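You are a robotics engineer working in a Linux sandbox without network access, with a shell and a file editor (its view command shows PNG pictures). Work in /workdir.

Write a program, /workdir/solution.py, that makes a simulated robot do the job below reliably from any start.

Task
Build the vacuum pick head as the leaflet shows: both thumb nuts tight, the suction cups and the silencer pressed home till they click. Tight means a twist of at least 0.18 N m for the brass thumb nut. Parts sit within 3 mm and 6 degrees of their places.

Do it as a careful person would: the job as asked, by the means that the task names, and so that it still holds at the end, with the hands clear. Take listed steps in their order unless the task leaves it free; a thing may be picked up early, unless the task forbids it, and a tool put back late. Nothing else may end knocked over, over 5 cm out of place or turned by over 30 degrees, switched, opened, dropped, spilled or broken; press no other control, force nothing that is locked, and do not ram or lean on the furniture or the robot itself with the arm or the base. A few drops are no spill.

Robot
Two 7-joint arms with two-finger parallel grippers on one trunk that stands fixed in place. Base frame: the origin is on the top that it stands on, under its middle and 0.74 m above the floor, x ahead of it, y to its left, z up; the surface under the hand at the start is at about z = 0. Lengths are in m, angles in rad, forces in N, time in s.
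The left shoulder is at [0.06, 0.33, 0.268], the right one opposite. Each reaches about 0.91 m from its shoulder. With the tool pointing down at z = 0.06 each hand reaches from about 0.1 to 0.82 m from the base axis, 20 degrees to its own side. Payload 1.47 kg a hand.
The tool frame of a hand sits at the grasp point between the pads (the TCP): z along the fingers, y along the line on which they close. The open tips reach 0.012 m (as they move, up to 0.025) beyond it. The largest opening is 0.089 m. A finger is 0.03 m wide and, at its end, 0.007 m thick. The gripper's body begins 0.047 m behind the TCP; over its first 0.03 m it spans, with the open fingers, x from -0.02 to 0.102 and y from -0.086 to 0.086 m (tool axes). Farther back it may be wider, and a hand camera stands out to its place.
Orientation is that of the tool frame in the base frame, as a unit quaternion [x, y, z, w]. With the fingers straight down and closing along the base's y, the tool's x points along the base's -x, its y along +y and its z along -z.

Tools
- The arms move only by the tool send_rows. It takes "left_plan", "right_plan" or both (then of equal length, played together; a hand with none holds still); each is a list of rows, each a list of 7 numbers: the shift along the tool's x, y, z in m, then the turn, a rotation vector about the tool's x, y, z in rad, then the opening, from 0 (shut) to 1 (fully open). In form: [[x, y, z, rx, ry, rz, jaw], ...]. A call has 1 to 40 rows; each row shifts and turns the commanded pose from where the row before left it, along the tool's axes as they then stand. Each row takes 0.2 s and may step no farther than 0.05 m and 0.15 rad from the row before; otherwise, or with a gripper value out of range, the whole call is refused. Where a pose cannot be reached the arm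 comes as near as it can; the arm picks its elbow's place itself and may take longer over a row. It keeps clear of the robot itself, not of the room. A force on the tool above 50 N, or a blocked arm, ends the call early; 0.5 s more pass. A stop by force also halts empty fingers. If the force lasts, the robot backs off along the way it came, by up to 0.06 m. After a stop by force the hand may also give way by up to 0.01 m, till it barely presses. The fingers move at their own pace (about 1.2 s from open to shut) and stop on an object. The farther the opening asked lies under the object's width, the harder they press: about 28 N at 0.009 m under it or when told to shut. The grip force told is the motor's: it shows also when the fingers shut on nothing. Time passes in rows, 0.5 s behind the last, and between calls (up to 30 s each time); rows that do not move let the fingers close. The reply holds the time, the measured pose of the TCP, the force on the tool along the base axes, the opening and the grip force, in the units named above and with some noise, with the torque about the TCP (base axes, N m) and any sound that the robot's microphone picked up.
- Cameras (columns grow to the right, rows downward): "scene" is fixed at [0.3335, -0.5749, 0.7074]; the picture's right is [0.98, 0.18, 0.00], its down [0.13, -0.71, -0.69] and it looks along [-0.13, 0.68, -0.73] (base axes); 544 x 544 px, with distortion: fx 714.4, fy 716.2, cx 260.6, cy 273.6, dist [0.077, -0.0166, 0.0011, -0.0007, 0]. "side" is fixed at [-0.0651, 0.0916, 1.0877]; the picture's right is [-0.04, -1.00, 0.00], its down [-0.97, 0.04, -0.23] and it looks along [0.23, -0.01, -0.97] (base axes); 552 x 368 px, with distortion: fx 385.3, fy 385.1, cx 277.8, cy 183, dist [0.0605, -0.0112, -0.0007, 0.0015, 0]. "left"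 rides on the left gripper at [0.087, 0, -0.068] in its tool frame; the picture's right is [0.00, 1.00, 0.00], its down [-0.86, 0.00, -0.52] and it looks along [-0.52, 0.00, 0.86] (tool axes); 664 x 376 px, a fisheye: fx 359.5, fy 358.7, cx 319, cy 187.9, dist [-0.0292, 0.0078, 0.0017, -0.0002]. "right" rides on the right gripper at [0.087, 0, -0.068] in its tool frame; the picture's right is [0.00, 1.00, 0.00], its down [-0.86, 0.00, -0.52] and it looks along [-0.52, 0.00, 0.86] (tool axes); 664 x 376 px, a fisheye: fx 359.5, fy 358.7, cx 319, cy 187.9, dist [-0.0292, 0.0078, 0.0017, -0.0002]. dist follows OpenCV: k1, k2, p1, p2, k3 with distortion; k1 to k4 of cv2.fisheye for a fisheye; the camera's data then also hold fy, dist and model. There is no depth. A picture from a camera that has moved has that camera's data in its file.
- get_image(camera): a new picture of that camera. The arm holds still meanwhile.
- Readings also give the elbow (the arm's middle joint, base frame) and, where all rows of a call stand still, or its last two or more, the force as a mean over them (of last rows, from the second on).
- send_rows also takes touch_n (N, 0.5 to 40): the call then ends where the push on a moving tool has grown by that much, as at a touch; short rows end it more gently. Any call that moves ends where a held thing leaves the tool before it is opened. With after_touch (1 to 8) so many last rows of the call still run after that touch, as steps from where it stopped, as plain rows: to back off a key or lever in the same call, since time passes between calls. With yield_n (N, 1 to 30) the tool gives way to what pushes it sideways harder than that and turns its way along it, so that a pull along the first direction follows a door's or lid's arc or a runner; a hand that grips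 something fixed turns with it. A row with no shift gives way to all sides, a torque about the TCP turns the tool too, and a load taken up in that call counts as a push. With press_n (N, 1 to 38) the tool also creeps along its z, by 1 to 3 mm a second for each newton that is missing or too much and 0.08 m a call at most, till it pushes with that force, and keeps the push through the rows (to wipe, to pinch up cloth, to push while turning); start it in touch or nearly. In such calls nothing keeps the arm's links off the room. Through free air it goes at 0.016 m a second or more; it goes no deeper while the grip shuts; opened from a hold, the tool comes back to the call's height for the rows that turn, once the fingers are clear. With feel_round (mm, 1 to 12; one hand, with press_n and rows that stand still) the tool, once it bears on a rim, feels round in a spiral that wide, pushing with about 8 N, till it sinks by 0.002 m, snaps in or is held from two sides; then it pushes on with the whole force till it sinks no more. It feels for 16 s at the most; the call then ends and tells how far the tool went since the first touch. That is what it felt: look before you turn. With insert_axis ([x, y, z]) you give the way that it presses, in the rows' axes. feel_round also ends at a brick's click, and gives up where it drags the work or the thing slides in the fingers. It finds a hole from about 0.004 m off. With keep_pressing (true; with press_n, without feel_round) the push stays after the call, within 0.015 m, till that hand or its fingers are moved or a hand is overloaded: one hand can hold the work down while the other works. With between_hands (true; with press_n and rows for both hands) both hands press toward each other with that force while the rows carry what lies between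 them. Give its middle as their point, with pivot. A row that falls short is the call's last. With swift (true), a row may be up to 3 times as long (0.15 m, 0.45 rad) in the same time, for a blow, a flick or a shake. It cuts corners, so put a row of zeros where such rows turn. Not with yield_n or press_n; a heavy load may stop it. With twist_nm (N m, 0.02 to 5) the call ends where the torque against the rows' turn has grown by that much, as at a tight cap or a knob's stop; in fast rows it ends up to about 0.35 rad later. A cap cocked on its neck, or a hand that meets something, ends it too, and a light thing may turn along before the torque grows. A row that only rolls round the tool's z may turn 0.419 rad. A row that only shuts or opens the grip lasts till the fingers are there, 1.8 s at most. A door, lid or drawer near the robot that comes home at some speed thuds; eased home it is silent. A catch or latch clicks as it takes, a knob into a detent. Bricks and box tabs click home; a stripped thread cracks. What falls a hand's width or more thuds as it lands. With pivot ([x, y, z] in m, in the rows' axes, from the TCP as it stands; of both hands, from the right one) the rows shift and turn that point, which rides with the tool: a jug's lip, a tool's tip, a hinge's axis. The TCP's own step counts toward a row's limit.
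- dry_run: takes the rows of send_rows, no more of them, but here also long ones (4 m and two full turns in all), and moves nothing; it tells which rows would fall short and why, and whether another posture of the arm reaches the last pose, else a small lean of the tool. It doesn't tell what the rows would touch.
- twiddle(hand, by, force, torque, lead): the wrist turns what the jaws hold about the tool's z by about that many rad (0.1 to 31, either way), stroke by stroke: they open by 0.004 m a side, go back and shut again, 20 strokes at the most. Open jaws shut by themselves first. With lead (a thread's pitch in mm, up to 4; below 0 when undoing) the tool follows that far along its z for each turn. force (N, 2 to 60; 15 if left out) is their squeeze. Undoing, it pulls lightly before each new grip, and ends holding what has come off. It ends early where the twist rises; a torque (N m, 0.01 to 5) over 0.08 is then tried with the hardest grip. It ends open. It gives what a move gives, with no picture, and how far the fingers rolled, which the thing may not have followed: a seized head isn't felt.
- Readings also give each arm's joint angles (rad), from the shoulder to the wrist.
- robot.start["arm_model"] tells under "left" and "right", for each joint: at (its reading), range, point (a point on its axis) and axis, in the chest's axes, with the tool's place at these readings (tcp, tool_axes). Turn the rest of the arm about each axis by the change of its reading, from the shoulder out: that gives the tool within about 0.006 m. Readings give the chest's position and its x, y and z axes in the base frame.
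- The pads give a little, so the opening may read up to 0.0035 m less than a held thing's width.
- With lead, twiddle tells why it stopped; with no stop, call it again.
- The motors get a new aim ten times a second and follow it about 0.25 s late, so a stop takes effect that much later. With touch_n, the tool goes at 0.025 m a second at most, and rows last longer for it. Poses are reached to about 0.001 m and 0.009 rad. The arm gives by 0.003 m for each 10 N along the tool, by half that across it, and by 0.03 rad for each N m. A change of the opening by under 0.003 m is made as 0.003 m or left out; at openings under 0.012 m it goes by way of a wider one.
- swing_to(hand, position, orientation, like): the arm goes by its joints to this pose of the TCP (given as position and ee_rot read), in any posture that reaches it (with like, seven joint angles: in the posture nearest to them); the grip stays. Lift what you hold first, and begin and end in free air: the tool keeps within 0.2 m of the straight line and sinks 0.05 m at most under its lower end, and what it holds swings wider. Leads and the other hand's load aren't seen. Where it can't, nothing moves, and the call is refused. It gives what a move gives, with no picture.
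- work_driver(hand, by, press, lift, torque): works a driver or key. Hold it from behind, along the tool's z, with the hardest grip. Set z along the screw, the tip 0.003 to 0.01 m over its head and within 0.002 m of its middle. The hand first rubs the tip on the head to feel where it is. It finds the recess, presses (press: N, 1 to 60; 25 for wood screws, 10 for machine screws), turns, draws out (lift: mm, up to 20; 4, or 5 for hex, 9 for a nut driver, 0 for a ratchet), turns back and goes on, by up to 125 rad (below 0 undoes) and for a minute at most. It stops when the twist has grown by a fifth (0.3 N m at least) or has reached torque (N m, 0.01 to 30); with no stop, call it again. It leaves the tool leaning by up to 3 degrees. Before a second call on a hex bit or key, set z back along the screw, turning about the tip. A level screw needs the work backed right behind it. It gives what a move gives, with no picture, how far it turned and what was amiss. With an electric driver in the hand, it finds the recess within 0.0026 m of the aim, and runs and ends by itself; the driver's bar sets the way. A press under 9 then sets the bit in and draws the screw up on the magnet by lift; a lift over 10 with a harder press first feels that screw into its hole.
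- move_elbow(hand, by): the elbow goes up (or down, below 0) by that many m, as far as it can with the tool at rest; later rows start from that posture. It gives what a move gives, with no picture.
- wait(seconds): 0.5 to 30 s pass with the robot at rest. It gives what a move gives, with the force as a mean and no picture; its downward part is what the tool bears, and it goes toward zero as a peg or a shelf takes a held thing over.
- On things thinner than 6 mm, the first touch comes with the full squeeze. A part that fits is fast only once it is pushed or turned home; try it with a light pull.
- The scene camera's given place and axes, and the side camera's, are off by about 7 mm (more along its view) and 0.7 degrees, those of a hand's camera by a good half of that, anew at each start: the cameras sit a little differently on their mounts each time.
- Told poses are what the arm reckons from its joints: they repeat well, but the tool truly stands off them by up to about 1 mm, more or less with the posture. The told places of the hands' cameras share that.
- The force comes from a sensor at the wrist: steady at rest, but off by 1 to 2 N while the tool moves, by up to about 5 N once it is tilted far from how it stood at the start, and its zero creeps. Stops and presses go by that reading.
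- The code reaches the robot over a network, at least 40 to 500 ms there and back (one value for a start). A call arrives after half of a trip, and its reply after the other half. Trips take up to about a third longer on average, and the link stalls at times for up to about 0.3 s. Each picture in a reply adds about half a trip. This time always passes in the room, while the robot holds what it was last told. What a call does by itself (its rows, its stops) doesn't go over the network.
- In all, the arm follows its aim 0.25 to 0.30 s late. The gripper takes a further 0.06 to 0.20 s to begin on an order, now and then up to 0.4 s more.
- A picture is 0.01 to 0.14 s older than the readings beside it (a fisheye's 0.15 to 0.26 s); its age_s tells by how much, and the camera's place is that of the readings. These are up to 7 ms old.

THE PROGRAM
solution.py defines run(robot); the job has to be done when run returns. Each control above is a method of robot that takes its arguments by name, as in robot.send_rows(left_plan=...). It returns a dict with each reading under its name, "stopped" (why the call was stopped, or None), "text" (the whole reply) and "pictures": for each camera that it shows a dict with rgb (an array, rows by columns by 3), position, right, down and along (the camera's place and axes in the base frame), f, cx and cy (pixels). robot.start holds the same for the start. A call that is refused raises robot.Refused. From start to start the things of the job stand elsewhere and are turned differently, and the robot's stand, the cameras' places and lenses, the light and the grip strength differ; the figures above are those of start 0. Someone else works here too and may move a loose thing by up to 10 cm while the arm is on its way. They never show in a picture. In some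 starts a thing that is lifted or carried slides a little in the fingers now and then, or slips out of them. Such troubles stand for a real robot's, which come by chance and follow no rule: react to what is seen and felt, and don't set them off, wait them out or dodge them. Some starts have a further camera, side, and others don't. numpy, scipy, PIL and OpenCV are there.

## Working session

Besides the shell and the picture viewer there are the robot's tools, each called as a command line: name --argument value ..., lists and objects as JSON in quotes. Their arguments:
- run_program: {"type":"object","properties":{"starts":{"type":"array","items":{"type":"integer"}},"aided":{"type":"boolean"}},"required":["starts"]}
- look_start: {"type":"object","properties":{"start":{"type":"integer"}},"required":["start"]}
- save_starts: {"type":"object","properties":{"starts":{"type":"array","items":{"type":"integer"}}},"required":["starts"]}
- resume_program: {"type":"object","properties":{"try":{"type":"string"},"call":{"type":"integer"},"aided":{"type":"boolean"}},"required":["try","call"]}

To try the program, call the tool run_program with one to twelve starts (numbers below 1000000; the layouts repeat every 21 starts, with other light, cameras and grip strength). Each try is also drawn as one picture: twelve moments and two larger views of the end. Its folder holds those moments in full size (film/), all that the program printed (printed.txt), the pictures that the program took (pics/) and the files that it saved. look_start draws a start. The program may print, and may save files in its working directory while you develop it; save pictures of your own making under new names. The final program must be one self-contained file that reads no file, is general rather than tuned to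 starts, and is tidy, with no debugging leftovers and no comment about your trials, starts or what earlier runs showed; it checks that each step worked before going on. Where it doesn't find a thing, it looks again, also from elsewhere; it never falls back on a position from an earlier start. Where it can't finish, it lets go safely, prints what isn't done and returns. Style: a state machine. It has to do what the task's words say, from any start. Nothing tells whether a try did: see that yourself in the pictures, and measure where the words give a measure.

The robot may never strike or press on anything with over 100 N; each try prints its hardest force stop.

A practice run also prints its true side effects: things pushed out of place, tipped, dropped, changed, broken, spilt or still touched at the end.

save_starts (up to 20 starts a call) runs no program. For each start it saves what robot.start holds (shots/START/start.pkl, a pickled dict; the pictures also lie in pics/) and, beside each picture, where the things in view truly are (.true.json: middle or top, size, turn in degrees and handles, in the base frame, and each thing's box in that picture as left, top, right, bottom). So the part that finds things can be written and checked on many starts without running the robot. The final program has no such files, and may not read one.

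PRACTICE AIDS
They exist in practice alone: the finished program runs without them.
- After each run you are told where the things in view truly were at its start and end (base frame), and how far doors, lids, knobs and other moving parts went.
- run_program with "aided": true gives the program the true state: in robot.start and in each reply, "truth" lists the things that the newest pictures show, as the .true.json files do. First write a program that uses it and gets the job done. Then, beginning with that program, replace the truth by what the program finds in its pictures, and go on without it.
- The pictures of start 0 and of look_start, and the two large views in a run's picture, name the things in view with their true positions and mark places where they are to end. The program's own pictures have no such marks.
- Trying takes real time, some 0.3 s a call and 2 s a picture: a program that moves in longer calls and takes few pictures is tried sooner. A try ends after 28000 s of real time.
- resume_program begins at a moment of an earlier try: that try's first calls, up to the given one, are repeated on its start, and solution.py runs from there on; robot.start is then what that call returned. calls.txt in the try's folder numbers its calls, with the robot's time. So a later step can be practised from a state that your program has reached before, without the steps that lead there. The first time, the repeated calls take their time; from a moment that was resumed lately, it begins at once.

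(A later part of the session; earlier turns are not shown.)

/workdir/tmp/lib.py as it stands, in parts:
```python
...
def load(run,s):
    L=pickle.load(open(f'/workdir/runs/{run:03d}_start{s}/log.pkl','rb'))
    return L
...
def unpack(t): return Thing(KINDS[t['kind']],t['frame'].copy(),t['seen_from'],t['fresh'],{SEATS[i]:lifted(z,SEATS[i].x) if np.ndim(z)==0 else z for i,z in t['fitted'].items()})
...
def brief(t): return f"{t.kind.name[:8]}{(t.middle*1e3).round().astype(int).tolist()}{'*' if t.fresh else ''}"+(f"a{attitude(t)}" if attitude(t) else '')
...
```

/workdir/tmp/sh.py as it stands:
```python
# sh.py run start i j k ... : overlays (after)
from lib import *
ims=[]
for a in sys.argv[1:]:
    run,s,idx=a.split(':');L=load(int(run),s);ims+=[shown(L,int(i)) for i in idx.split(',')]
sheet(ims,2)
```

```bash
cd /workdir && cat dev/c_sight.py | head -330
```

```text
# ------------------------------------------------------------------- sight

MOUNT = np.array([[0, -.8559, -.51716, .08657], [1, 0, 0, 0], [0, -.51716, .8559, -.0683], [0, 0, 0, 1]])
TABLE_GREEN = np.array([0.72, 1.0, 0.84])
CHANNELS = {"pale": (1, 0, 0), "dark": (0, -1, 0), "blue": (-.5, -.5, 1), "gold": (1, -.6, -.4)}
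COMPASS = circle(0, 1.0, 0.0, 20)[:, :2]
COARSE = 4  # pixels for each cell of a coarse picture


def table_colour(pictures):
    """The table's colour in one camera: the greenest large part of its pictures."""
    pixels = np.vstack([picture["rgb"][::8, ::8].reshape(-1, 3) for picture in pictures]) + 1.0
    pixels = pixels[pixels[:, 1] > np.percentile(pixels[:, 1], 30)]
    greenness = np.log(pixels) @ [-1, 2, -1]
    return np.median(pixels[greenness > 0.8 * np.percentile(greenness, 85)], axis=0)


class View:
    """A hand camera's picture, balanced on the table's green, with what the robot itself hides."""

    def __init__(self, picture, tool, opening, robot_beads, mount, table):
        self.focal = np.array([picture["f"], picture["fy"]])
        self.centre = np.array([picture["cx"], picture["cy"]])
        self.bend = np.r_[picture["dist"][3::-1], 1.0]
        self.size = np.array(picture["rgb"].shape[1::-1])
        self.tool, self.opening, self.robot_beads = tool, opening, robot_beads
        self.aim(mount)
        self.balance(cv2.GaussianBlur(picture["rgb"].astype(np.float32), (0, 0), 0.7), table)

    def aim(self, mount):
        self.frame = self.tool @ mount
        self.into, self.eye = inverse(self.frame), self.frame[:3, 3]
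        cells = [np.arange((COARSE - 1) / 2, size, COARSE) for size in self.size]
        self.coarse_rays = self.rays(np.stack(np.meshgrid(*cells), -1))
        self.cover = np.full(self.size[::-1], np.inf, np.float32)
        fingers = place_beads(self.tool, finger_beads(self.opening))
        for spheres, in_front in ((self.robot_beads, False), (fingers, True)):
            far = np.linalg.norm(spheres[:, :3] - self.eye, axis=1)
            spots, ahead = self.project(spheres[:, :3]), carry(self.into, spheres[:, :3])[:, 2] / far
            for n in np.argsort(-far):
                if ahead[n] > 0.2:
                    radius = self.focal[0] * spheres[n, 3] / far[n] * (1.3 - 0.25 * ahead[n]) + 3
                    cv2.circle(self.cover, spots[n].round().astype(int), int(radius),
                               0.0 if in_front else far[n] - 0.3 * spheres[n, 3], -1)

    def balance(self, rgb, table):
        """Scale the colours so that the table has its known green, and sort the pixels by colour."""
        coarse = (cv2.resize(rgb, self.coarse_rays.shape[1::-1], interpolation=cv2.INTER_AREA) + 1) / table
        alike = np.linalg.norm(np.log(coarse / coarse[..., 1:2]), axis=-1) < 0.08
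        light = np.median(np.r_[coarse[alike, 1], np.ones(200)])
        self.rgb = rgb * np.float32(TABLE_GREEN / table / light)
        red, green, blue = np.moveaxis(cv2.GaussianBlur(self.rgb, (0, 0), 0.7) + np.float32(0.04), -1, 0)
        warm, cold = np.log(red / green / 0.73), np.log(blue / green / 0.845)
        plain = (warm > 0.13) & (warm < 0.65) & (np.abs(cold - 0.1) < 0.35)
        masks = {"table": (warm < 0.11) & (warm > -0.3) & (np.abs(cold) < 0.1) & (green > 0.3),
                 "blue": (cold - warm > 0.55) & (cold > 0.3),
                 "gold": (cold < -0.3) & (warm > 0.0) & (warm < 0.95),
                 "yellow": (cold < -0.92) & (green > 0.65),
                 "glare": (warm > 0.2) & (warm < 0.65) & (cold < 0.2) & (red > 1.2),
                 "red": warm > 0.95,
                 "grey": plain,
                 "pale": plain & (red > 0.95),
                 "dark": plain & (green < 0.75)}
        self.masks = {colour: mask.astype(np.uint8) for colour, mask in masks.items()}

    def behind(self, colour):
        """The same view, but with the pixels of a colour taken to hide whatever is there."""
        view = copy.copy(self)
        view.cover = np.where(cv2.dilate(self.masks[colour], disc(2)), np.float32(0), self.cover)
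        return view

    def project(self, points):
        seen = carry(self.into, points)
        aside = np.hypot(seen[..., 0], seen[..., 1]) + 1e-12
        angle = np.minimum(np.arctan2(aside, seen[..., 2]), 1.5)
        scale = angle * np.polyval(self.bend, angle ** 2) / aside
        return seen[..., :2] * scale[..., None] * self.focal + self.centre

    def rays(self, spots):
        plane = (spots - self.centre) / self.focal
        angle = bent = np.linalg.norm(plane, axis=-1, keepdims=True)
        for _ in range(4):
            angle = bent / np.polyval(self.bend, angle ** 2)
        return np.concatenate([unit(plane) * np.sin(angle), np.cos(angle)], -1) @ self.frame[:3, :3].T

    def on_level(self, rays, z):
        return self.eye + rays * (self.eye[2] - z) / np.maximum(-rays[..., 2:], 0.05)

    @staticmethod
    def sample(image, spots, how=cv2.INTER_NEAREST):
        return cv2.remap(image, spots.astype(np.float32), None, how)

    def shows(self, points, solids):
        """Which points lie in the picture, hidden neither by the robot nor by these bodies."""
        spots, far = self.project(points), np.linalg.norm(points - self.eye, axis=-1)
        inside = np.all((spots > 4) & (spots < self.size - 5), axis=-1)
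        return (inside & (self.sample(self.cover, spots[None])[0] > far)
                & (solids.depth(self.eye, unit(points - self.eye)) > far - 0.002))

    def outline(self, kind, frame):
        """Points on a kind's edges as they would show here, with outward directions and channels."""
        out, eye = [], carry(inverse(frame), self.eye)
        for rim in kind.rims:
            if rim.side * unit(eye - rim.points[0])[2] < 0.3 * abs(rim.side):
                continue
            shown = dot(eye - rim.points, rim.outward) > 0
            points = rim.points - np.outer(shown, rim.sink * UP)
            spots, ahead, beside = self.project(carry(frame, np.stack(
                [points, points + 1e-4 * rim.along, points + 1e-4 * rim.outward])))
            normals = unit(ahead - spots)[:, ::-1] * [1, -1]
            out.append((points, normals * np.sign(dot(normals, beside - spots))[:, None], rim.colour))
        for colour, cloud in kind.knobs:
            out.append((cloud[np.argmax(self.project(carry(frame, cloud)) @ COMPASS.T, 0)], COMPASS, colour))
        return (carry(frame, np.vstack([points for points, _, _ in out])),
                np.vstack([normals for _, normals, _ in out]),
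                np.vstack([np.tile(CHANNELS[colour], (len(points), 1)) for points, _, colour in out]))

    def edges(self, spots, normals, channels, reach):
        """How far along each normal its channel falls most steeply, in pixels; nan where it doesn't."""
        steps = np.arange(-reach - 1.5, reach + 1.6, 0.5)
        lines, aside = spots[:, None] + steps[:, None] * normals[:, None], normals[:, None, ::-1] * [1, -1]
        colours = sum(self.sample(self.rgb, lines + side * aside, cv2.INTER_LINEAR) for side in (-1, 0, 1))
        profile = dot(colours, channels[:, None]) / 3
        fall = profile[:, :-4] - profile[:, 4:]
        before, here, after, steps = fall[:, :-2], fall[:, 1:-1], fall[:, 2:], steps[3:-3]
        worth = (here >= before) * (here > after) * (here > 0.06) * here * np.exp(-(steps / reach) ** 2)
        best = np.arange(len(spots)), np.argmax(worth, axis=1)
        nudge = 0.25 * (before - after)[best] / np.minimum((before - 2 * here + after)[best], -1e-6)
        return np.where(worth[best] > 0, steps[best[1]] + nudge, np.nan)

    def stencil(self, cloud, origin=(0, 0), size=None):
        """The outline of a cloud of points, filled, in the picture or in a window of it."""
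        image = np.zeros(self.size[::-1] if size is None else size, np.uint8)
        corners = np.round(8 * (self.project(cloud) - origin)).astype(np.int32)
        return cv2.fillConvexPoly(image, cv2.convexHull(corners), 1, shift=3)


@dataclass
class Fit:
    frame: np.ndarray
    quality: float  # share of the edge points in view that lie on an edge of the picture
    shown: float    # share of the edge points that are in view
    count: float    # and their number


def fit(sights, frame, slack, reaches, others, hinge=None, close=1.2):
    """Move a frame till the members' edges in each (view, members) lie on those of the picture.

    It moves along and about the axes of hinge, about as far as slack says for each of the six.
    The shares count for the worse of the hinge's x and y, so that a bar's ends weigh as its sides do.
    """
    hinge = frame if hinge is None else hinge
    slack, moved, start = np.asarray(slack, float), np.zeros(6), inverse(hinge) @ frame
    for reach in reaches:
        matches = []
        for view, members in sights:
            for n, (kind, place) in enumerate(members):
                points, normals, channels = view.outline(kind, frame @ place)
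                shown = view.shows(points, others + Solids([(k, frame @ p) for k, p in members[n + 1:]]))
                spots = view.project(points)
                goals = dot(spots, normals) + view.edges(spots, normals, channels, reach)
                matches.append((view, carry(start @ inverse(frame), points), normals, goals, shown))
        shown = np.concatenate([match[-1] for match in matches])
        if shown.sum() < 5:
            return Fit(frame, 0.0, 0.0, 0.0)
        for _ in range(3):
            slopes, misses = [], []
            for view, local, normals, goals, _ in matches:
                points = carry(pose(moved[:3], moved[3:]), local)
                reached = dot(view.project(carry(hinge, points + 1e-5 * np.eye(4, 3)[:, None])), normals)
                pull = (reached[:3] - reached[3]).T / 1e-5
                slopes.append(np.c_[pull, np.cross(points - moved[:3], pull)])
                misses.append(goals - reached[3])
            slopes, misses = np.vstack(slopes), np.nan_to_num(np.concatenate(misses), nan=1e3)
            trust = shown / (1 + (misses / (0.3 * reach)) ** 2) ** 2 / max(0.5 * reach, 1.0) ** 2
            weighted = (slopes * slack).T * trust
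            moved += slack * np.linalg.solve(weighted @ (slopes * slack) + np.eye(6),
                                             weighted @ misses - moved / np.maximum(slack, 1e-9))
        frame = hinge @ pose(moved[:3], moved[3:]) @ start
    bearing = unit(slopes[:, :2]) ** 2
    return Fit(frame, np.min((shown & (np.abs(misses) < close)) @ bearing / (shown @ bearing + 0.3)),
               np.min(shown @ bearing / bearing.sum(axis=0)) * len(sights), np.min(shown @ bearing))


def fit_held(view, thing):
    """Fit a part between the pads, which leave it free to slide down and to pitch."""
    sideways = 0.0 if thing.kind.round else 1.0
    slack = (.0015, .0005 * sideways, .004, 0, .04, .005 * sideways)
    hinge = shifted(about(2, np.arctan2(-view.tool[0, 1], view.tool[1, 1])), view.tool[:3, 3])

    def best_from(shifts, pitches):
        starts = [hinge @ pose((shift, 0, -drop), (0, pitch, 0)) @ inverse(hinge) @ thing.frame
                  for shift in shifts for drop in (0, 0.004) for pitch in pitches]
        return max((fit([(view, thing.features())], start, slack, (10, 6, 3, 2), Solids([]), hinge, close=1.8)
                    for start in starts), key=worth)

    def worth(found):
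        return found.quality - 15 * min(distance(found.frame, thing.frame), 0.006)

    found = best_from(BARBS if thing.kind is PLATE else [0], [0])
    if found.quality > 0.75 or thing.kind.round:
        return found
    return max(found, best_from([0], rad([4, -4, 8, -8, 14, -14])), key=worth)


def finger_edges(opening):
    """The edges of the dark fingers that their hand's camera sees against the table."""
    y, z = opening / 2 - 0.0001, tip(opening)
    lines = [((.0157, y + .003, z - .0011), (.0157, y + .0055, z - .0011), 4, UP),
             ((.0157, y + .007, z - .003), (.0157, y + .007, z - .015), 6, (0, 1, 0))]
    if opening > 0.045:
        lines += [((-.011, y, z - .00015), (.009, y, z - .00015), 6, (0, -1, 0)),
                  ((-.01445, y, z - .005), (-.01445, y, z - .025), 6, (0, -1, 0))]
    rims = [Rim("dark", np.linspace(a, b, count) * flip, unit(np.subtract(b, a)) * flip, flip * outward)
            for a, b, count, outward in lines for flip in np.array([[1, 1, 1], [1, -1, 1]])]
    return Kind("fingers", "dark", [], rims)


def calibrate(views):
    """Where a camera truly sits on its hand, from views of the fingers at several openings."""
    sights = []
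    for view in views:
        view = copy.copy(view)
        view.tool = np.eye(4)
        view.aim(MOUNT)
        view.cover[:] = np.inf
        sights.append((view, [(finger_edges(view.opening), np.eye(4))]))
    shifts = np.array(list(itertools.product(range(-2, 3), repeat=3))) * (.004, .004, .007) @ MOUNT[:3, :3].T
    rough = sorted((fit(sights, pose(shift), [.005] * 3 + [0] * 3, (12, 6, 3), Solids([]), MOUNT) for shift in shifts),
                   key=lambda found: found.quality)
    found = max((fit(sights, start.frame, [.005] * 3 + [.01] * 3, (4, 2, 2), Solids([]), MOUNT) for start in rough[-4:]),
                key=lambda found: found.quality)
    if found.quality < 0.5:
        raise Trouble("the fingers do not show where they should")
    return inverse(found.frame) @ MOUNT


# ------------------------------------------------------- finding flat things

CELL = 0.004
ROLLS = rad([25, -25, 45, -45, 65, -65])  # at which a fallen part may lean on something
GRID = np.stack(np.meshgrid(np.arange(-0.36, 0.68, CELL), np.arange(-1.0, 1.0, CELL), indexing="ij"), -1)


def from_above(views, z, solids, colours):
    """For each cell of the grid at a height: the share of the views in which it has each colour."""
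    shares, total = np.zeros((len(colours),) + GRID.shape[:2], np.float32), np.zeros(GRID.shape[:2])
    for view in views:
        span = 1.5 * view.eye[2]
        window = tuple(slice(*np.clip((np.array([-span, span]) + at - first) / CELL, 0, 999).astype(int))
                       for at, first in zip(view.eye, GRID[0, 0]))
        points = np.dstack([GRID[window], np.full(total[window].shape, z)])
        spots, far = view.project(points), np.linalg.norm(points - view.eye, axis=-1)
        free = np.isinf(solids.depth(view.eye, view.coarse_rays)).astype(np.uint8)
        weight = view.sample(free, spots / COARSE - 0.4) * (view.sample(view.cover, spots) > far) / far ** 4
        total[window] += weight
        for share, colour in zip(shares, colours):
            share[window] += weight * view.sample(view.masks[colour], spots)
    return dict(zip(colours, shares / np.float32(total + 1e-9))), total > 0


def likely_places(thing, views, solids):
    """The frames at which a thing's coloured rectangles agree best with the views."""
    members = [(kind, place) for kind, place in thing.members() if kind.face]
    face = [(colour, x + place[0, 3], y, half_x, half_y) for kind, place in members
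            for colour, x, y, half_x, half_y in kind.face if kind is thing.kind or colour not in (None, "table")]
    colours = sorted({colour for colour, *_ in face if colour})
    level = 0.007 if thing.kind in (GASKET, PLATE) else 0.0
    shares, seen = from_above(views, level + max(kind.top + place[2, 3] for kind, place in members), solids, colours)
    if not seen.any():
        return []
    window = ndimage.find_objects(seen.astype(int))[0]
    layers = {colour: (share - shares[thing.kind.colour if colour == "table" else "table"])[window]
              for colour, share in shares.items()}
    for colour in {"blue", "gold"} & set(colours):
        layers[colour] = np.minimum(2 * cv2.dilate(shares[colour][window], np.ones((3, 3))), 1)
    span = int(max(np.hypot(abs(x) + half_x, abs(y) + half_y) for _, x, y, half_x, half_y in face) / CELL) + 1
    cells = np.dstack(np.mgrid[-span:span + 1, -span:span + 1]) * CELL
    yaws = rad(np.arange(0, 360 if thing.kind in (MANIFOLD, EASEL) else 180, 5))
    scores = []
    for yaw in yaws:
        local, paint = cells @ about(2, yaw)[:2, :2], np.full(cells.shape[:2], -1)
        for colour, x, y, half_x, half_y in face:
            inside = np.all(np.abs(local - [x, y]) <= [half_x, half_y], axis=-1)
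            paint[inside] = colours.index(colour) if colour else -1
        kernels = [(colour, np.float32(paint == n)) for n, colour in enumerate(colours) if n in paint]
        scores.append(sum(cv2.filter2D(layers[colour], -1, kernel / kernel.sum(), borderType=cv2.BORDER_CONSTANT)
                          for colour, kernel in kernels) / len(kernels))
    best, turn = np.max(scores, axis=0), np.argmax(scores, axis=0)
    out = []
    while len(out) < (14 if thing.kind is EASEL else 4) and best.max() > 0.25:
        cell = np.unravel_index(np.argmax(best), best.shape)
        out.append(flat(*GRID[window][cell], yaws[turn[cell]], level))
        best[np.linalg.norm(GRID[window] - GRID[window][cell], axis=-1) < 0.03] = -1
    return out


def leaning(kind, frame, roll, view):
    """The frame of a flat thing that stands on one long edge, where a view shows it as if it had this frame."""
    top = carry(frame, (0, 0, kind.top))
    middle = view.on_level(unit(top - view.eye), kind.width / 2 * abs(np.sin(roll)) + kind.top * np.cos(roll))
    return shifted(about(2, yaw_of(frame)) @ about(0, roll) @ lifted(-kind.top), middle)


def fit_flat(thing, frame, views, others, reaches):
    """Fit a flat thing; one that may lie aslant is laid level if it nearly is."""
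    sights, close = [(view, thing.features()) for view in views], 1.7 if len(views) == 1 else 2.2
    if thing.kind in (GASKET, PLATE) or (thing.kind is FILTER and frame[2, 3] > 0.004):
        found = fit(sights, frame, (.01, .01, .008, .25, .06, .06), reaches, others, close=close)
        level = min((0.0, REST.top), key=lambda z: abs(z - found.frame[2, 3]))
        if abs(found.frame[2, 3] - level) > 0.003 or found.frame[2, 2] < np.cos(0.05):
            return found
        frame, reaches = flat(*found.frame[:2, 3], yaw_of(found.frame), level), reaches[-2:]
    elif frame[2, 2] > np.cos(0.05):
        frame = flat(*frame[:2, 3], yaw_of(frame), frame[2, 3] * (frame[2, 3] > 0.004))
    return fit(sights, frame, (.01, .01, .0005, .002, .002, .06), reaches, others, close=close)


# ------------------------------------------------------- finding round parts

ROUND_KINDS = {"gold": (NUT, SILENCER), "blue": (CUP,)}
ATTITUDES = [(0, 0.0)] + [(1, yaw) for yaw in rad(np.arange(0, 180, 20))]


def knob_stencil(view, members, colour):
    out = np.zeros(view.size[::-1], np.uint8)
    for kind, frame in members:
        for cloud in (cloud for knob_colour, cloud in kind.knobs if knob_colour == colour):
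```

```bash
cd /workdir && sed -n 331,620p dev/c_sight.py
```

```text
            out |= view.stencil(carry(frame, cloud))
    return out


def disc(radius):
    return cv2.getStructuringElement(cv2.MORPH_ELLIPSE, (2 * radius + 1,) * 2)


def filled(mask, filling):
    """A mask with the bays and holes of its blobs closed, as far as they are of a filling."""
    hulls = np.zeros_like(mask)
    for outline in cv2.findContours(mask, cv2.RETR_EXTERNAL, cv2.CHAIN_APPROX_SIMPLE)[0]:
        hull = cv2.convexHull(outline)
        if cv2.contourArea(outline) > 0.4 * cv2.contourArea(hull):
            cv2.fillConvexPoly(hulls, hull, 1)
    return mask | (hulls & filling)


def round_guesses(view, kind, spot, coloured, plain, members):
    """The standing and the lying part of a kind that best cover the coloured pixels at a spot and spare the plain ones.

    They are on the table or on a member. Each comes as its score, itself and the shares of both that it covers.
    """
    ray, solids = view.rays(spot), Solids(members)
    reach = int(0.026 * view.focal[0] / np.linalg.norm(view.on_level(ray, 0.02) - view.eye)) + 3
    window = spot + np.dstack(np.meshgrid(*[np.arange(-2 * reach, 2 * reach + 1)] * 2))
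    depth = np.minimum(solids.depth(view.eye, view.rays(window)), view.sample(view.cover, window))
    signs = view.sample(coloured, window) - np.float32(view.sample(plain, window))
    yellow = view.sample(view.masks["yellow"], spot + reach * np.linspace(0, 0.2, 5)[:, None, None] * COMPASS).mean()
    supports = [(0.0, None)] + [(frame[2, 3] + kind.top, Solids([(kind, frame)])) for kind, frame in members]
    best = [(0.0, None, 0.0, 1.0)] * 2
    for level, support in supports:
        if support and (level > 0.045 or support.distance(view.on_level(ray, level + 0.01)) > 0.025):
            continue
        shown = signs * (depth > np.linalg.norm(view.on_level(ray, level + 0.012) - view.eye) - 0.004)
        for quarters, yaw in ATTITUDES:
            place = about(2, yaw) @ resting(kind, quarters)
            cloud = carry(place, kind.knobs[0][1])
            centre = cloud.mean(axis=0)
            inner = view.stencil(cloud - centre + view.on_level(ray, level + centre[2]),
                                 spot - reach, (2 * reach + 1,) * 2)
            near, wide = cv2.dilate(inner, disc(1)), cv2.dilate(inner, disc(3))
            scores = (cv2.matchTemplate(np.maximum(shown, 0), np.float32(0.5 * inner + near - 0.5 * wide), cv2.TM_CCORR)
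                      + cv2.matchTemplate(np.minimum(shown, 0), np.float32(inner), cv2.TM_CCORR))
            _, score, _, (column, row) = cv2.minMaxLoc(scores)
            score *= (1 - quarters * (0.2 if kind is NUT else 0.07)) * (0.96 if support else 1.0)
            score *= 1 - 0.6 * abs(yellow - (kind is SILENCER))
            foot = view.on_level(view.rays(spot + [column - reach, row - reach]), level + centre[2]) - centre
            thing = Thing(kind, shifted(place, foot))
            if (score > best[quarters][0] and solids.distance(thing.middle) > 0.003
                    and (not support or support.distance(foot) < 0.002)):
                covered = shown[row:row + 2 * reach + 1, column:column + 2 * reach + 1][inner > 0]
                best[quarters] = (score, thing, np.mean(covered > 0), np.mean(covered < 0))
    return best


def round_parts(view, colour, mask, members):
    """The loose round parts that show in a colour's mask, besides the known members."""
    known = cv2.dilate(knob_stencil(view, members, colour), disc(2))
    plain = 1 - cv2.dilate(view.masks["gold"] | view.masks["blue"] | mask, disc(1))
    coloured, found = mask * (1 - known), []
    untried = cv2.morphologyEx(coloured, cv2.MORPH_CLOSE, disc(1))
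    for _ in range(14):
        _, thickness, _, spot = cv2.minMaxLoc(cv2.distanceTransform(untried, cv2.DIST_L2, 3))
        if thickness < 2.5:
            break
        cv2.circle(untried, spot, int(2 * thickness), 0, -1)
        guesses = [guess for kind in ROUND_KINDS[colour]
                   for guess in round_guesses(view, kind, np.array(spot, float), coloured, plain, members)]
        best, worth = None, 0.55 * max(guess[0] for guess in guesses)
        for score, thing, covered, bare in guesses:
            if covered < 0.35 or bare > 0.25 * covered or score < worth:
                continue
            thing.frame = turned_over(view, thing) if looks_reversed(view, thing) else thing.frame
            edges = fit([(view, thing.members())], thing.frame, (.003, .003, 0, 0, 0, .3 * attitude(thing)), (4, 2),
                        Solids(members), stance(thing), close=1.5)
            thing.frame, thing.fresh = edges.frame, True
            thing.seen_from = np.linalg.norm(thing.middle - view.eye) / min(covered + bare + 0.15, 1.0) ** 2
            if edges.quality > 0.3 and score * (1 + edges.quality) / 2 > worth:
                best, worth = thing, score * (1 + edges.quality) / 2
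        if best:
            found.append(best)
            members = members + best.placed()
            used = cv2.dilate(knob_stencil(view, best.placed(), colour), disc(2)) > 0
            coloured[used] = untried[used] = 0
    return found


def turned_over(view, thing):
    """A round part's frame if its ends are the other way about, with the same outline in a view."""
    middle = thing.kind.knobs[0][1][:, 2]
    middle = (middle.min() + middle.max()) / 2
    turned = Thing(thing.kind, thing.frame @ lifted(middle) @ about(0, np.pi) @ lifted(-middle))
    ray = thing.middle - view.eye
    return shifted(turned.frame, ray * (thing.middle[2] - turned.middle[2]) / min(ray[2], -0.02))


def looks_reversed(view, thing):
    """Whether a near view shows a cup's socket, a nut's washer or a silencer's stem at the other end."""
    def mean(image, frame, radius, z):
        spots = view.project(carry(frame, circle(0, radius, z)))
        return view.sample(image, spots[None], cv2.INTER_LINEAR)[0].astype(float).mean(axis=0)

    kind, frames = thing.kind, (thing.frame, turned_over(view, thing))
    facing = unit(view.eye - thing.middle) @ thing.frame[:3, 2]
    if np.linalg.norm(thing.middle - view.eye) > (0.4 if kind is NUT else 0.3):
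        return False
    if kind is NUT and attitude(thing) == 1:
        here, there = (mean(view.masks["grey"], frame, .007, .002) for frame in frames)
        return there > here + 0.1
    if kind is SILENCER or abs(facing) < 0.4:
        here, there = (mean(view.masks["table"], frame, .002, .005) for frame in frames)
        return kind is SILENCER and attitude(thing) == 1 and here > there + 0.3
    foot_first = frames[int(facing > 0)]
    if not view.shows(carry(foot_first, circle(0, .005, 0)), Solids([])).all():
        return False
    if kind is CUP:
        shade = mean(view.rgb, foot_first, .001, 0)[2] / mean(view.rgb, foot_first, .005, 0)[2]
        return shade < 0.7 if facing > 0 else shade > 0.9
    washer, wheel = (np.log(mean(view.rgb, foot_first, *ring) + 0.05) @ (1, 0, -1) for ring in ((.006, 0), (.011, .005)))
    return washer < 0.4 * wheel if facing > 0 else washer > 0.7 * wheel


# ------------------------------------------------------------ what is known

class World:
    """Where the table and the things on it were last seen."""

    def __init__(self, views):
        self.things, self.lost_at = [], {}
        shares, _ = from_above(views, 0.0, Solids([]), ["table"])
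        green = ndimage.binary_opening(shares["table"] > 0.6, iterations=3)
        labels, _ = ndimage.label(green)
        sizes = np.bincount(labels[green])
        self.edges = ConvexHull(GRID[green & (sizes[labels] > 0.15 * sizes.max())]).equations
        self.missing = [Thing(kind, np.eye(4)) for kind in FLAT_KINDS]
        for thing in list(self.missing):
            self.search(thing, views, Solids.of(self.things))
        for view in views:
            self.note_round_parts(view, [])

    def of_kind(self, *kinds):
        return [thing for thing in self.things if thing.kind in kinds]

    def without(self, *things):
        return [thing for thing in self.things if thing not in things]

    def loose(self, *besides):
        """The parts other than the manifold."""
        return [thing for thing in self.without(*besides) if thing.kind in PARTS[1:]]

    def inland(self, points):
        """How far points lie inside the table's edges."""
        return -np.max(points[..., :2] @ self.edges[:, :2].T + self.edges[:, 2], axis=-1)

    def lose(self, thing):
        """Note that a thing is not where its frame says."""
        self.things, self.lost_at[thing.kind] = self.without(thing), thing.middle * [1, 1, 0]
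        if not thing.kind.round:
            self.missing.append(thing)

    def note(self, thing, frame, distance):
        thing.frame, thing.seen_from, thing.fresh = frame, distance, True
        self.things = self.without(thing) + [thing]
        self.missing = [other for other in self.missing if other is not thing]

    def look(self, view, held, seat=None):
        """Bring all this up to date with a view; held is a list of what the hand carries.

        The part on the seat that is being worked on is measured too: a flat one by itself,
        before it can mislead the manifold's fit, and a round one by that fit.
        """
        for thing in self.things:
            thing.fresh = False
        if seat and not seat.kind.round:
            self.check_seat(view, seat)
        for thing in self.of_kind(*FLAT_KINDS):
            self.track(thing, view, Solids.of(self.without(thing) + held))
        for thing in list(self.missing):
            self.search(thing, [view], Solids.of(self.things + held))
        if seat and seat.kind.round:
            self.check_seat(view, seat)
        self.note_round_parts(view, held)

    def track(self, thing, view, others):
        """Fit a flat thing where it was; if it has been moved, look for it all over the view."""
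        spheres = place_beads(thing.frame, thing.beads())
        skin = spheres[:, :3] + spheres[:, 3:] * UP
        skin, far = skin[view.shows(skin, others)], np.linalg.norm(thing.middle - view.eye)
        if len(skin) < 0.08 * len(spheres) or far > 0.5:
            return
        found = fit_flat(thing, thing.frame, [view], others, (10, 6, 3, 2))
        if found.quality < 0.7 and far < 0.3:
            found = max([found] + [fit_flat(thing, thing.frame @ flat(*step), [view], others, (7, 3, 2))
                                   for step in 0.006 * COMPASS[::3]], key=lambda found: found.quality)
        if found.quality > 0.6 and found.count > 4:
            if far < max(0.3, thing.seen_from) or distance(found.frame, thing.frame) > 0.012 * far:
                self.note(thing, found.frame, far)
        elif len(skin) < 0.25 * len(spheres):
            return
        elif view.sample(view.masks["table"], view.project(skin)[None]).mean() > 0.6:
            self.lose(thing)
        elif far < 0.3:
            self.search(thing, [view], others)

    def search(self, thing, views, others):
        """Look for a flat thing all over some views, lying or else leaning, and note it if it is there."""
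        def best_from(frames):
            fits = [fit_flat(thing, frame, views, others, (12, 8, 4, 3)) for frame in frames]
            return max((found for found in fits if found.shown > 0.2 and self.inland(found.frame[:3, 3]) > -0.2
                        and others.distance(carry(found.frame, (0, 0, thing.kind.top)), 0.01) > -0.001),
                       key=lambda found: found.quality, default=Fit(thing.frame, 0.0, 0.0, 0.0))

        places = likely_places(thing, views, others)
        best = best_from(places)
        if best.quality < 0.7 and thing.kind in (GASKET, PLATE) and len(views) == 1:
            other = best_from(leaning(thing.kind, frame, roll, views[0]) for frame in places[:2] for roll in ROLLS)
            best = other if other.quality > best.quality + 0.05 else best
        if best.quality > 0.55:
            self.note(thing, best.frame, 2 * min(np.linalg.norm(best.frame[:3, 3] - view.eye) for view in views))

    def note_round_parts(self, view, held):
        """Keep the round parts that are hidden here or known better, and find all others anew."""
        solids = Solids.of([thing for thing in self.things if not thing.kind.round] + held)
        ground, depth = view.on_level(view.coarse_rays, 0.012), solids.depth(view.eye, view.coarse_rays)
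        far = np.linalg.norm(ground - view.eye, axis=-1)
        area, open_table = (cv2.resize(np.uint8(cells), view.size, interpolation=cv2.INTER_NEAREST) for cells in (
            (self.inland(ground) > -0.015) & (far < 0.7) & (depth > 0.7 * far),
            ndimage.binary_erosion(np.isinf(depth), iterations=2, border_value=1)))
        glare = view.masks["glare"] * open_table * np.isinf(view.cover)
        masks = {"gold": filled(view.masks["gold"] | glare, 1 - view.masks["table"]), "blue": view.masks["blue"]}
        doubtful = []
        for thing in self.of_kind(NUT, SILENCER, CUP):
            far = np.linalg.norm(thing.middle - view.eye)
            skin = carry(thing.frame, thing.kind.knobs[0][1])
            if far < 0.65 and view.shows(skin + 0.012 * unit(view.eye - skin), solids).mean() > 0.8:
                inside = knob_stencil(view, thing.placed(), thing.kind.colour) > 0
                if masks[thing.kind.colour][inside].mean() < 0.3 or view.masks["table"][inside].mean() > 0.3:
                    self.lose(thing)
                elif far < max(1.2 * thing.seen_from, 0.3):
                    self.things.remove(thing)
                    doubtful.append(thing)
        for colour, mask in masks.items():
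            members = [member for thing in self.things + held for member in thing.placed()]
            sight = view.behind("blue") if colour == "gold" else view
            found = round_parts(sight, colour, mask * area, members)
            for old in (thing for thing in doubtful if thing.kind.colour == colour):
                rivals = [new for new in found if new.fresh and np.linalg.norm(old.middle - new.middle) < 0.025]
                if all(new.seen_from > max(1.2 * old.seen_from, 0.3) for new in rivals):
                    found = [new for new in found if new not in rivals] + [old]
                for new in rivals:
                    if new.kind is old.kind and np.linalg.norm(old.middle - new.middle) < 0.009 \
                            and new.frame[:3, 2] @ old.frame[:3, 2] < -0.7:
                        new.frame = turned_over(view, new)
            for thing in found:
                if thing.fresh and looks_reversed(sight, thing):
                    thing.frame = turned_over(view, thing)
            self.things += found

    def check_seat(self, view, seat):
        """Measure how the part on a seat stands, or strike it off if it is not there."""
        manifold = next((thing for thing in self.things if seat in thing.fitted), None)
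        if not manifold or np.linalg.norm(carry(manifold.frame, seat.place[:3, 3]) - view.eye) > 0.25:
            return
        kind, before = seat.kind, manifold.fitted.pop(seat)
        places, slack = [before, seat.place], (.001, .001, .005, 0, 0, 0)
        if not kind.round:
            places += [lifted(rise) @ seat.place @ about(1, side * rise / 0.097)
                       for rise in (0.005, 0.011) for side in (1, -1)]
            slack = (.004, .004, .005, 0, .03, .02)
        found = max((fit([(view, [(kind, np.eye(4))])], manifold.frame @ place, slack, (10, 5, 3, 2),
                         Solids.of(self.things)) for place in places), key=lambda found: found.quality)
        place = inverse(manifold.frame) @ found.frame
        if found.shown < 0.2 or (kind.round and not manifold.fresh):
            manifold.fitted[seat] = before
        elif found.quality > 0.4 and np.hypot(place[0, 3] - seat.x, place[1, 3]) < (0.003 if kind.round else 0.008):
            manifold.fitted[seat] = lifted(place[2, 3], seat.x) @ about(1, -np.arcsin(place[2, 0]))
        elif not kind.round:
            self.things.append(Thing(kind, found.frame))
```

```bash
cd /workdir/tmp && export OMP_NUM_THREADS=1 && cat lib.py && python - <<'EOF'
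from lib import *
L=load(30,160)
for i,l in enumerate(L[:22]):
    sn=l.get('after') or l['before']
    if sn: print(i,[brief(unpack(t)) for t in sn['things'] if t['kind']=='filter'],[t['kind'] for t in sn['missing']])
EOF
python sh.py 30:160:8,9,14,15,16,17
```

```text
import pickle,sys,time,glob,os
sys.path.insert(0,'/workdir/tmp');from mont import mont
exec(''.join(open(f).read() for f in sorted(glob.glob('/workdir/dev/[a-f]_*.py'))))
def tool_read(d,h): return pose(d[h+'_position'],Rotation.from_quat(d[h+'_ee_rot']).as_rotvec())
def rbeads(d,h):
    o=OTHER[h];T,b=arm_at(o,d[o+'_joint angles']);own=arm_at(h,d[h+'_joint angles'])[1][BEAD_LINK<3]
    return np.vstack([POST_BEADS,base_beads('left'),base_beads('right'),b,own,place_beads(T,BODY_BEADS)])
def view_of(l,mounts=None,cols=None):
    h=l['cam'];d=l['read'];v=View(l['pic'],tool_read(d,h),d[h+'_opening'],rbeads(d,h),MOUNT if mounts is None else mounts[h],cols[h] if cols else table_colour([l['pic']]));v.hand=h;v.raw=l['pic']['rgb'];return v
def survey_log(s): return pickle.load(open(glob.glob(f'/workdir/runs/0[01][09]_start{s}/log.pkl')[0],'rb'))
def colours_of(L): return {h:table_colour([l['pic'] for l in L if l['cam']==h]) for h in HANDS if any(l['cam']==h for l in L)}
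PAL={'table':(0,90,0),'blue':(255,80,0),'gold':(0,220,255),'red':(0,0,255),'pale':(255,255,255),'dark':(120,0,120)}
def classes(v):
    im=np.full(v.raw.shape,60,np.uint8)
    for c in PAL: im[v.masks[c]>0]=PAL[c]
    im[np.isfinite(v.cover)]//=2
    return im
def draw(v,members,im=None,K=1,col=(255,0,255)):
    if im is None: im=cv2.resize(v.raw[...,::-1],None,fx=K,fy=K,interpolation=cv2.INTER_CUBIC)
    for kind,F in members:
        p,n,c=v.outline(kind,F);ok=v.shows(p,Solids([]))
        for u in v.project(p[ok]) if ok.any() else []: cv2.circle(im,tuple(np.round((u+.5)*K-.5).astype(int)),K//2,col,-1)
    return im
NAMES={'vacuum manifold':MANIFOLD,'sintered filter':FILTER,'hard gasket':GASKET,'cup plate':PLATE,'brass thumb nut':NUT,'suction cup':CUP,'plug-in silencer':SILENCER,'peg board':BOARD,'plate rest':REST,'pick head leaflet':EASEL}
def truth_of(L):
    T={}
    for l in L:
        for t in l['truth'] or []:
            if t['name'] in NAMES: T[(t['name'],tuple(np.round(t['centre'][:2],2)))]=t
    return list(T.values())
def compare(things,T,tol=.004):
    out=[];left=list(things);errs=[]
    for t in T:
        k=NAMES[t['name']];c=np.array(t['centre'])
        mid=lambda x:carry(x.frame,(0,0,t['size'][2]/2 if not k.round else k.top/2))
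        cand=[x for x in left if x.kind is k and np.linalg.norm(mid(x)-c)<.03]
        if not cand: out.append(f"MISS {k.name}{c.tolist()}");continue
        x=min(cand,key=lambda x:np.linalg.norm(mid(x)-c));left.remove(x);e=mid(x)-c;errs.append((k,e))
        per=360 if k in(MANIFOLD,EASEL) else 180
        dy=0 if k.round else (np.degrees(yaw_of(x.frame))-t['yaw']+per/2)%per-per/2
        dt=np.degrees(np.arccos(np.clip(x.frame[2,2],-1,1)))-t['tilt']
        if np.linalg.norm(e)>tol or abs(dy)>2 or abs(dt)>5: out.append(f"{k.name} e{(e*1e3).round().astype(int).tolist()} y{dy:.0f} t{dt:.0f}/{t['tilt']}")
    out+=[f"EXTRA {x.kind.name}{x.middle.round(3).tolist()}" for x in left]
    return out,errs
KINDS={k.name:k for k in NAMES.values()}
def load(run,s):
    L=pickle.load(open(f'/workdir/runs/{run:03d}_start{s}/log.pkl','rb'))
    return L
def dec(l):
    if 'rgb' not in l['pic']: l['pic']['rgb']=cv2.imdecode(l['pic']['png'],1)
    return l
def unpack(t): return Thing(KINDS[t['kind']],t['frame'].copy(),t['seen_from'],t['fresh'],{SEATS[i]:lifted(z,SEATS[i].x) if np.ndim(z)==0 else z for i,z in t['fitted'].items()})
def world_of(sn):
    w=World.__new__(World);w.things=[unpack(t) for t in sn['things']];w.missing=[unpack(t) for t in sn['missing']];w.edges=sn['edges'];w.lost_at={};return w
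def first_snap(L): return next(l['before'] for l in L if l['before'])
def view_at(L,i):
    sn=L[i]['before'] or first_snap(L);return view_of(dec(L[i]),sn['mounts'],sn['tints'])
def shown(L,i,which='after',K=1,crop=None):
    v=view_at(L,i);sn=L[i].get(which) or L[i]['before'] or first_snap(L);w=world_of(sn)
    im=draw(v,[m for t in w.things if not t.fresh for m in t.placed()],K=K,col=(255,0,255))
    im=draw(v,[m for t in w.things if t.fresh for m in t.placed()],im,K=K,col=(255,255,0))
    if sn['held']: im=draw(v,unpack(sn['held']).placed(),im,K=K,col=(0,255,255))
    if crop: im=im[crop[1]*K:crop[3]*K,crop[0]*K:crop[2]*K]
    im=np.ascontiguousarray(im);cv2.putText(im,str(i),(3,14),0,.5,(255,255,255),1);return im
def sheet(ims,cols=2,out='/workdir/tmp/m.png'):
    h=max(i.shape[0] for i in ims);w=max(i.shape[1] for i in ims);rows=-(-len(ims)//cols)
    o=np.zeros((rows*h,cols*w,3),np.uint8)
    for n,i in enumerate(ims): o[n//cols*h:n//cols*h+i.shape[0],n%cols*w:n%cols*w+i.shape[1]]=i
    cv2.imwrite(out,o)
def brief(t): return f"{t.kind.name[:8]}{(t.middle*1e3).round().astype(int).tolist()}{'*' if t.fresh else ''}"+(f"a{attitude(t)}" if attitude(t) else '')
class FA: pass
def planner_at(L,i,which='after'):
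    l=L[i];w=world_of(l[which]);a=FA();a.hand=l['cam'];a.joints=np.array(l['read'][a.hand+'_joint angles']);a.tool=tool_read(l['read'],a.hand)
    p=Planner(w,a);return p,w,a
def parts_gap(space,q,opening,load=NO_LOAD):
    tools,links=arm_at(space.hand,q);out={}
    o=OTHER[space.hand];ob=arm_beads(o,posture(o,parked(o))[0])
    mine={'fing':place_beads(tools,finger_beads(opening)),'body':place_beads(tools,BODY_BEADS),**{f'L{n}':links[:,BEAD_LINK==n] for n in range(2,7)}}
    if len(load): mine['load']=place_beads(tools,load)
    theirs={'post':POST_BEADS[None],'other':ob[None],**{f'own{n}':links[:,BEAD_LINK==n] for n in range(0,4)}}
    for a,A in mine.items():
        for b,B in theirs.items():
            if a[0]=='L' and b[:3]=='own' and int(a[1])-int(b[3])<3: continue
            d=np.linalg.norm(A[:,:,None,:3]-B[:,None,:,:3],axis=-1)-A[:,:,None,3]-B[:,None,:,3]
            d=d.min(axis=(1,2));out[a+'/'+b]=(round(1e3*d.min()),int(d.argmin()))
    return dict(sorted(out.items(),key=lambda x:x[1])[:4])
8 ['filter[163, 94, 7]'] []
9 ['filter[163, 94, 7]'] []
10 ['filter[163, 94, 7]'] []
11 ['filter[163, 94, 7]'] []
12 ['filter[163, 94, 7]'] []
13 ['filter[163, 94, 7]'] []
14 ['filter[163, 94, 7]'] []
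15 ['filter[163, 94, 7]'] []
16 ['filter[163, 94, 7]'] []
17 ['filter[163, 94, 7]'] []
18 ['filter[163, 94, 7]'] []
19 ['filter[163, 94, 7]'] []
20 ['filter[163, 94, 7]'] []
21 ['filter[163, 94, 7]'] []
```

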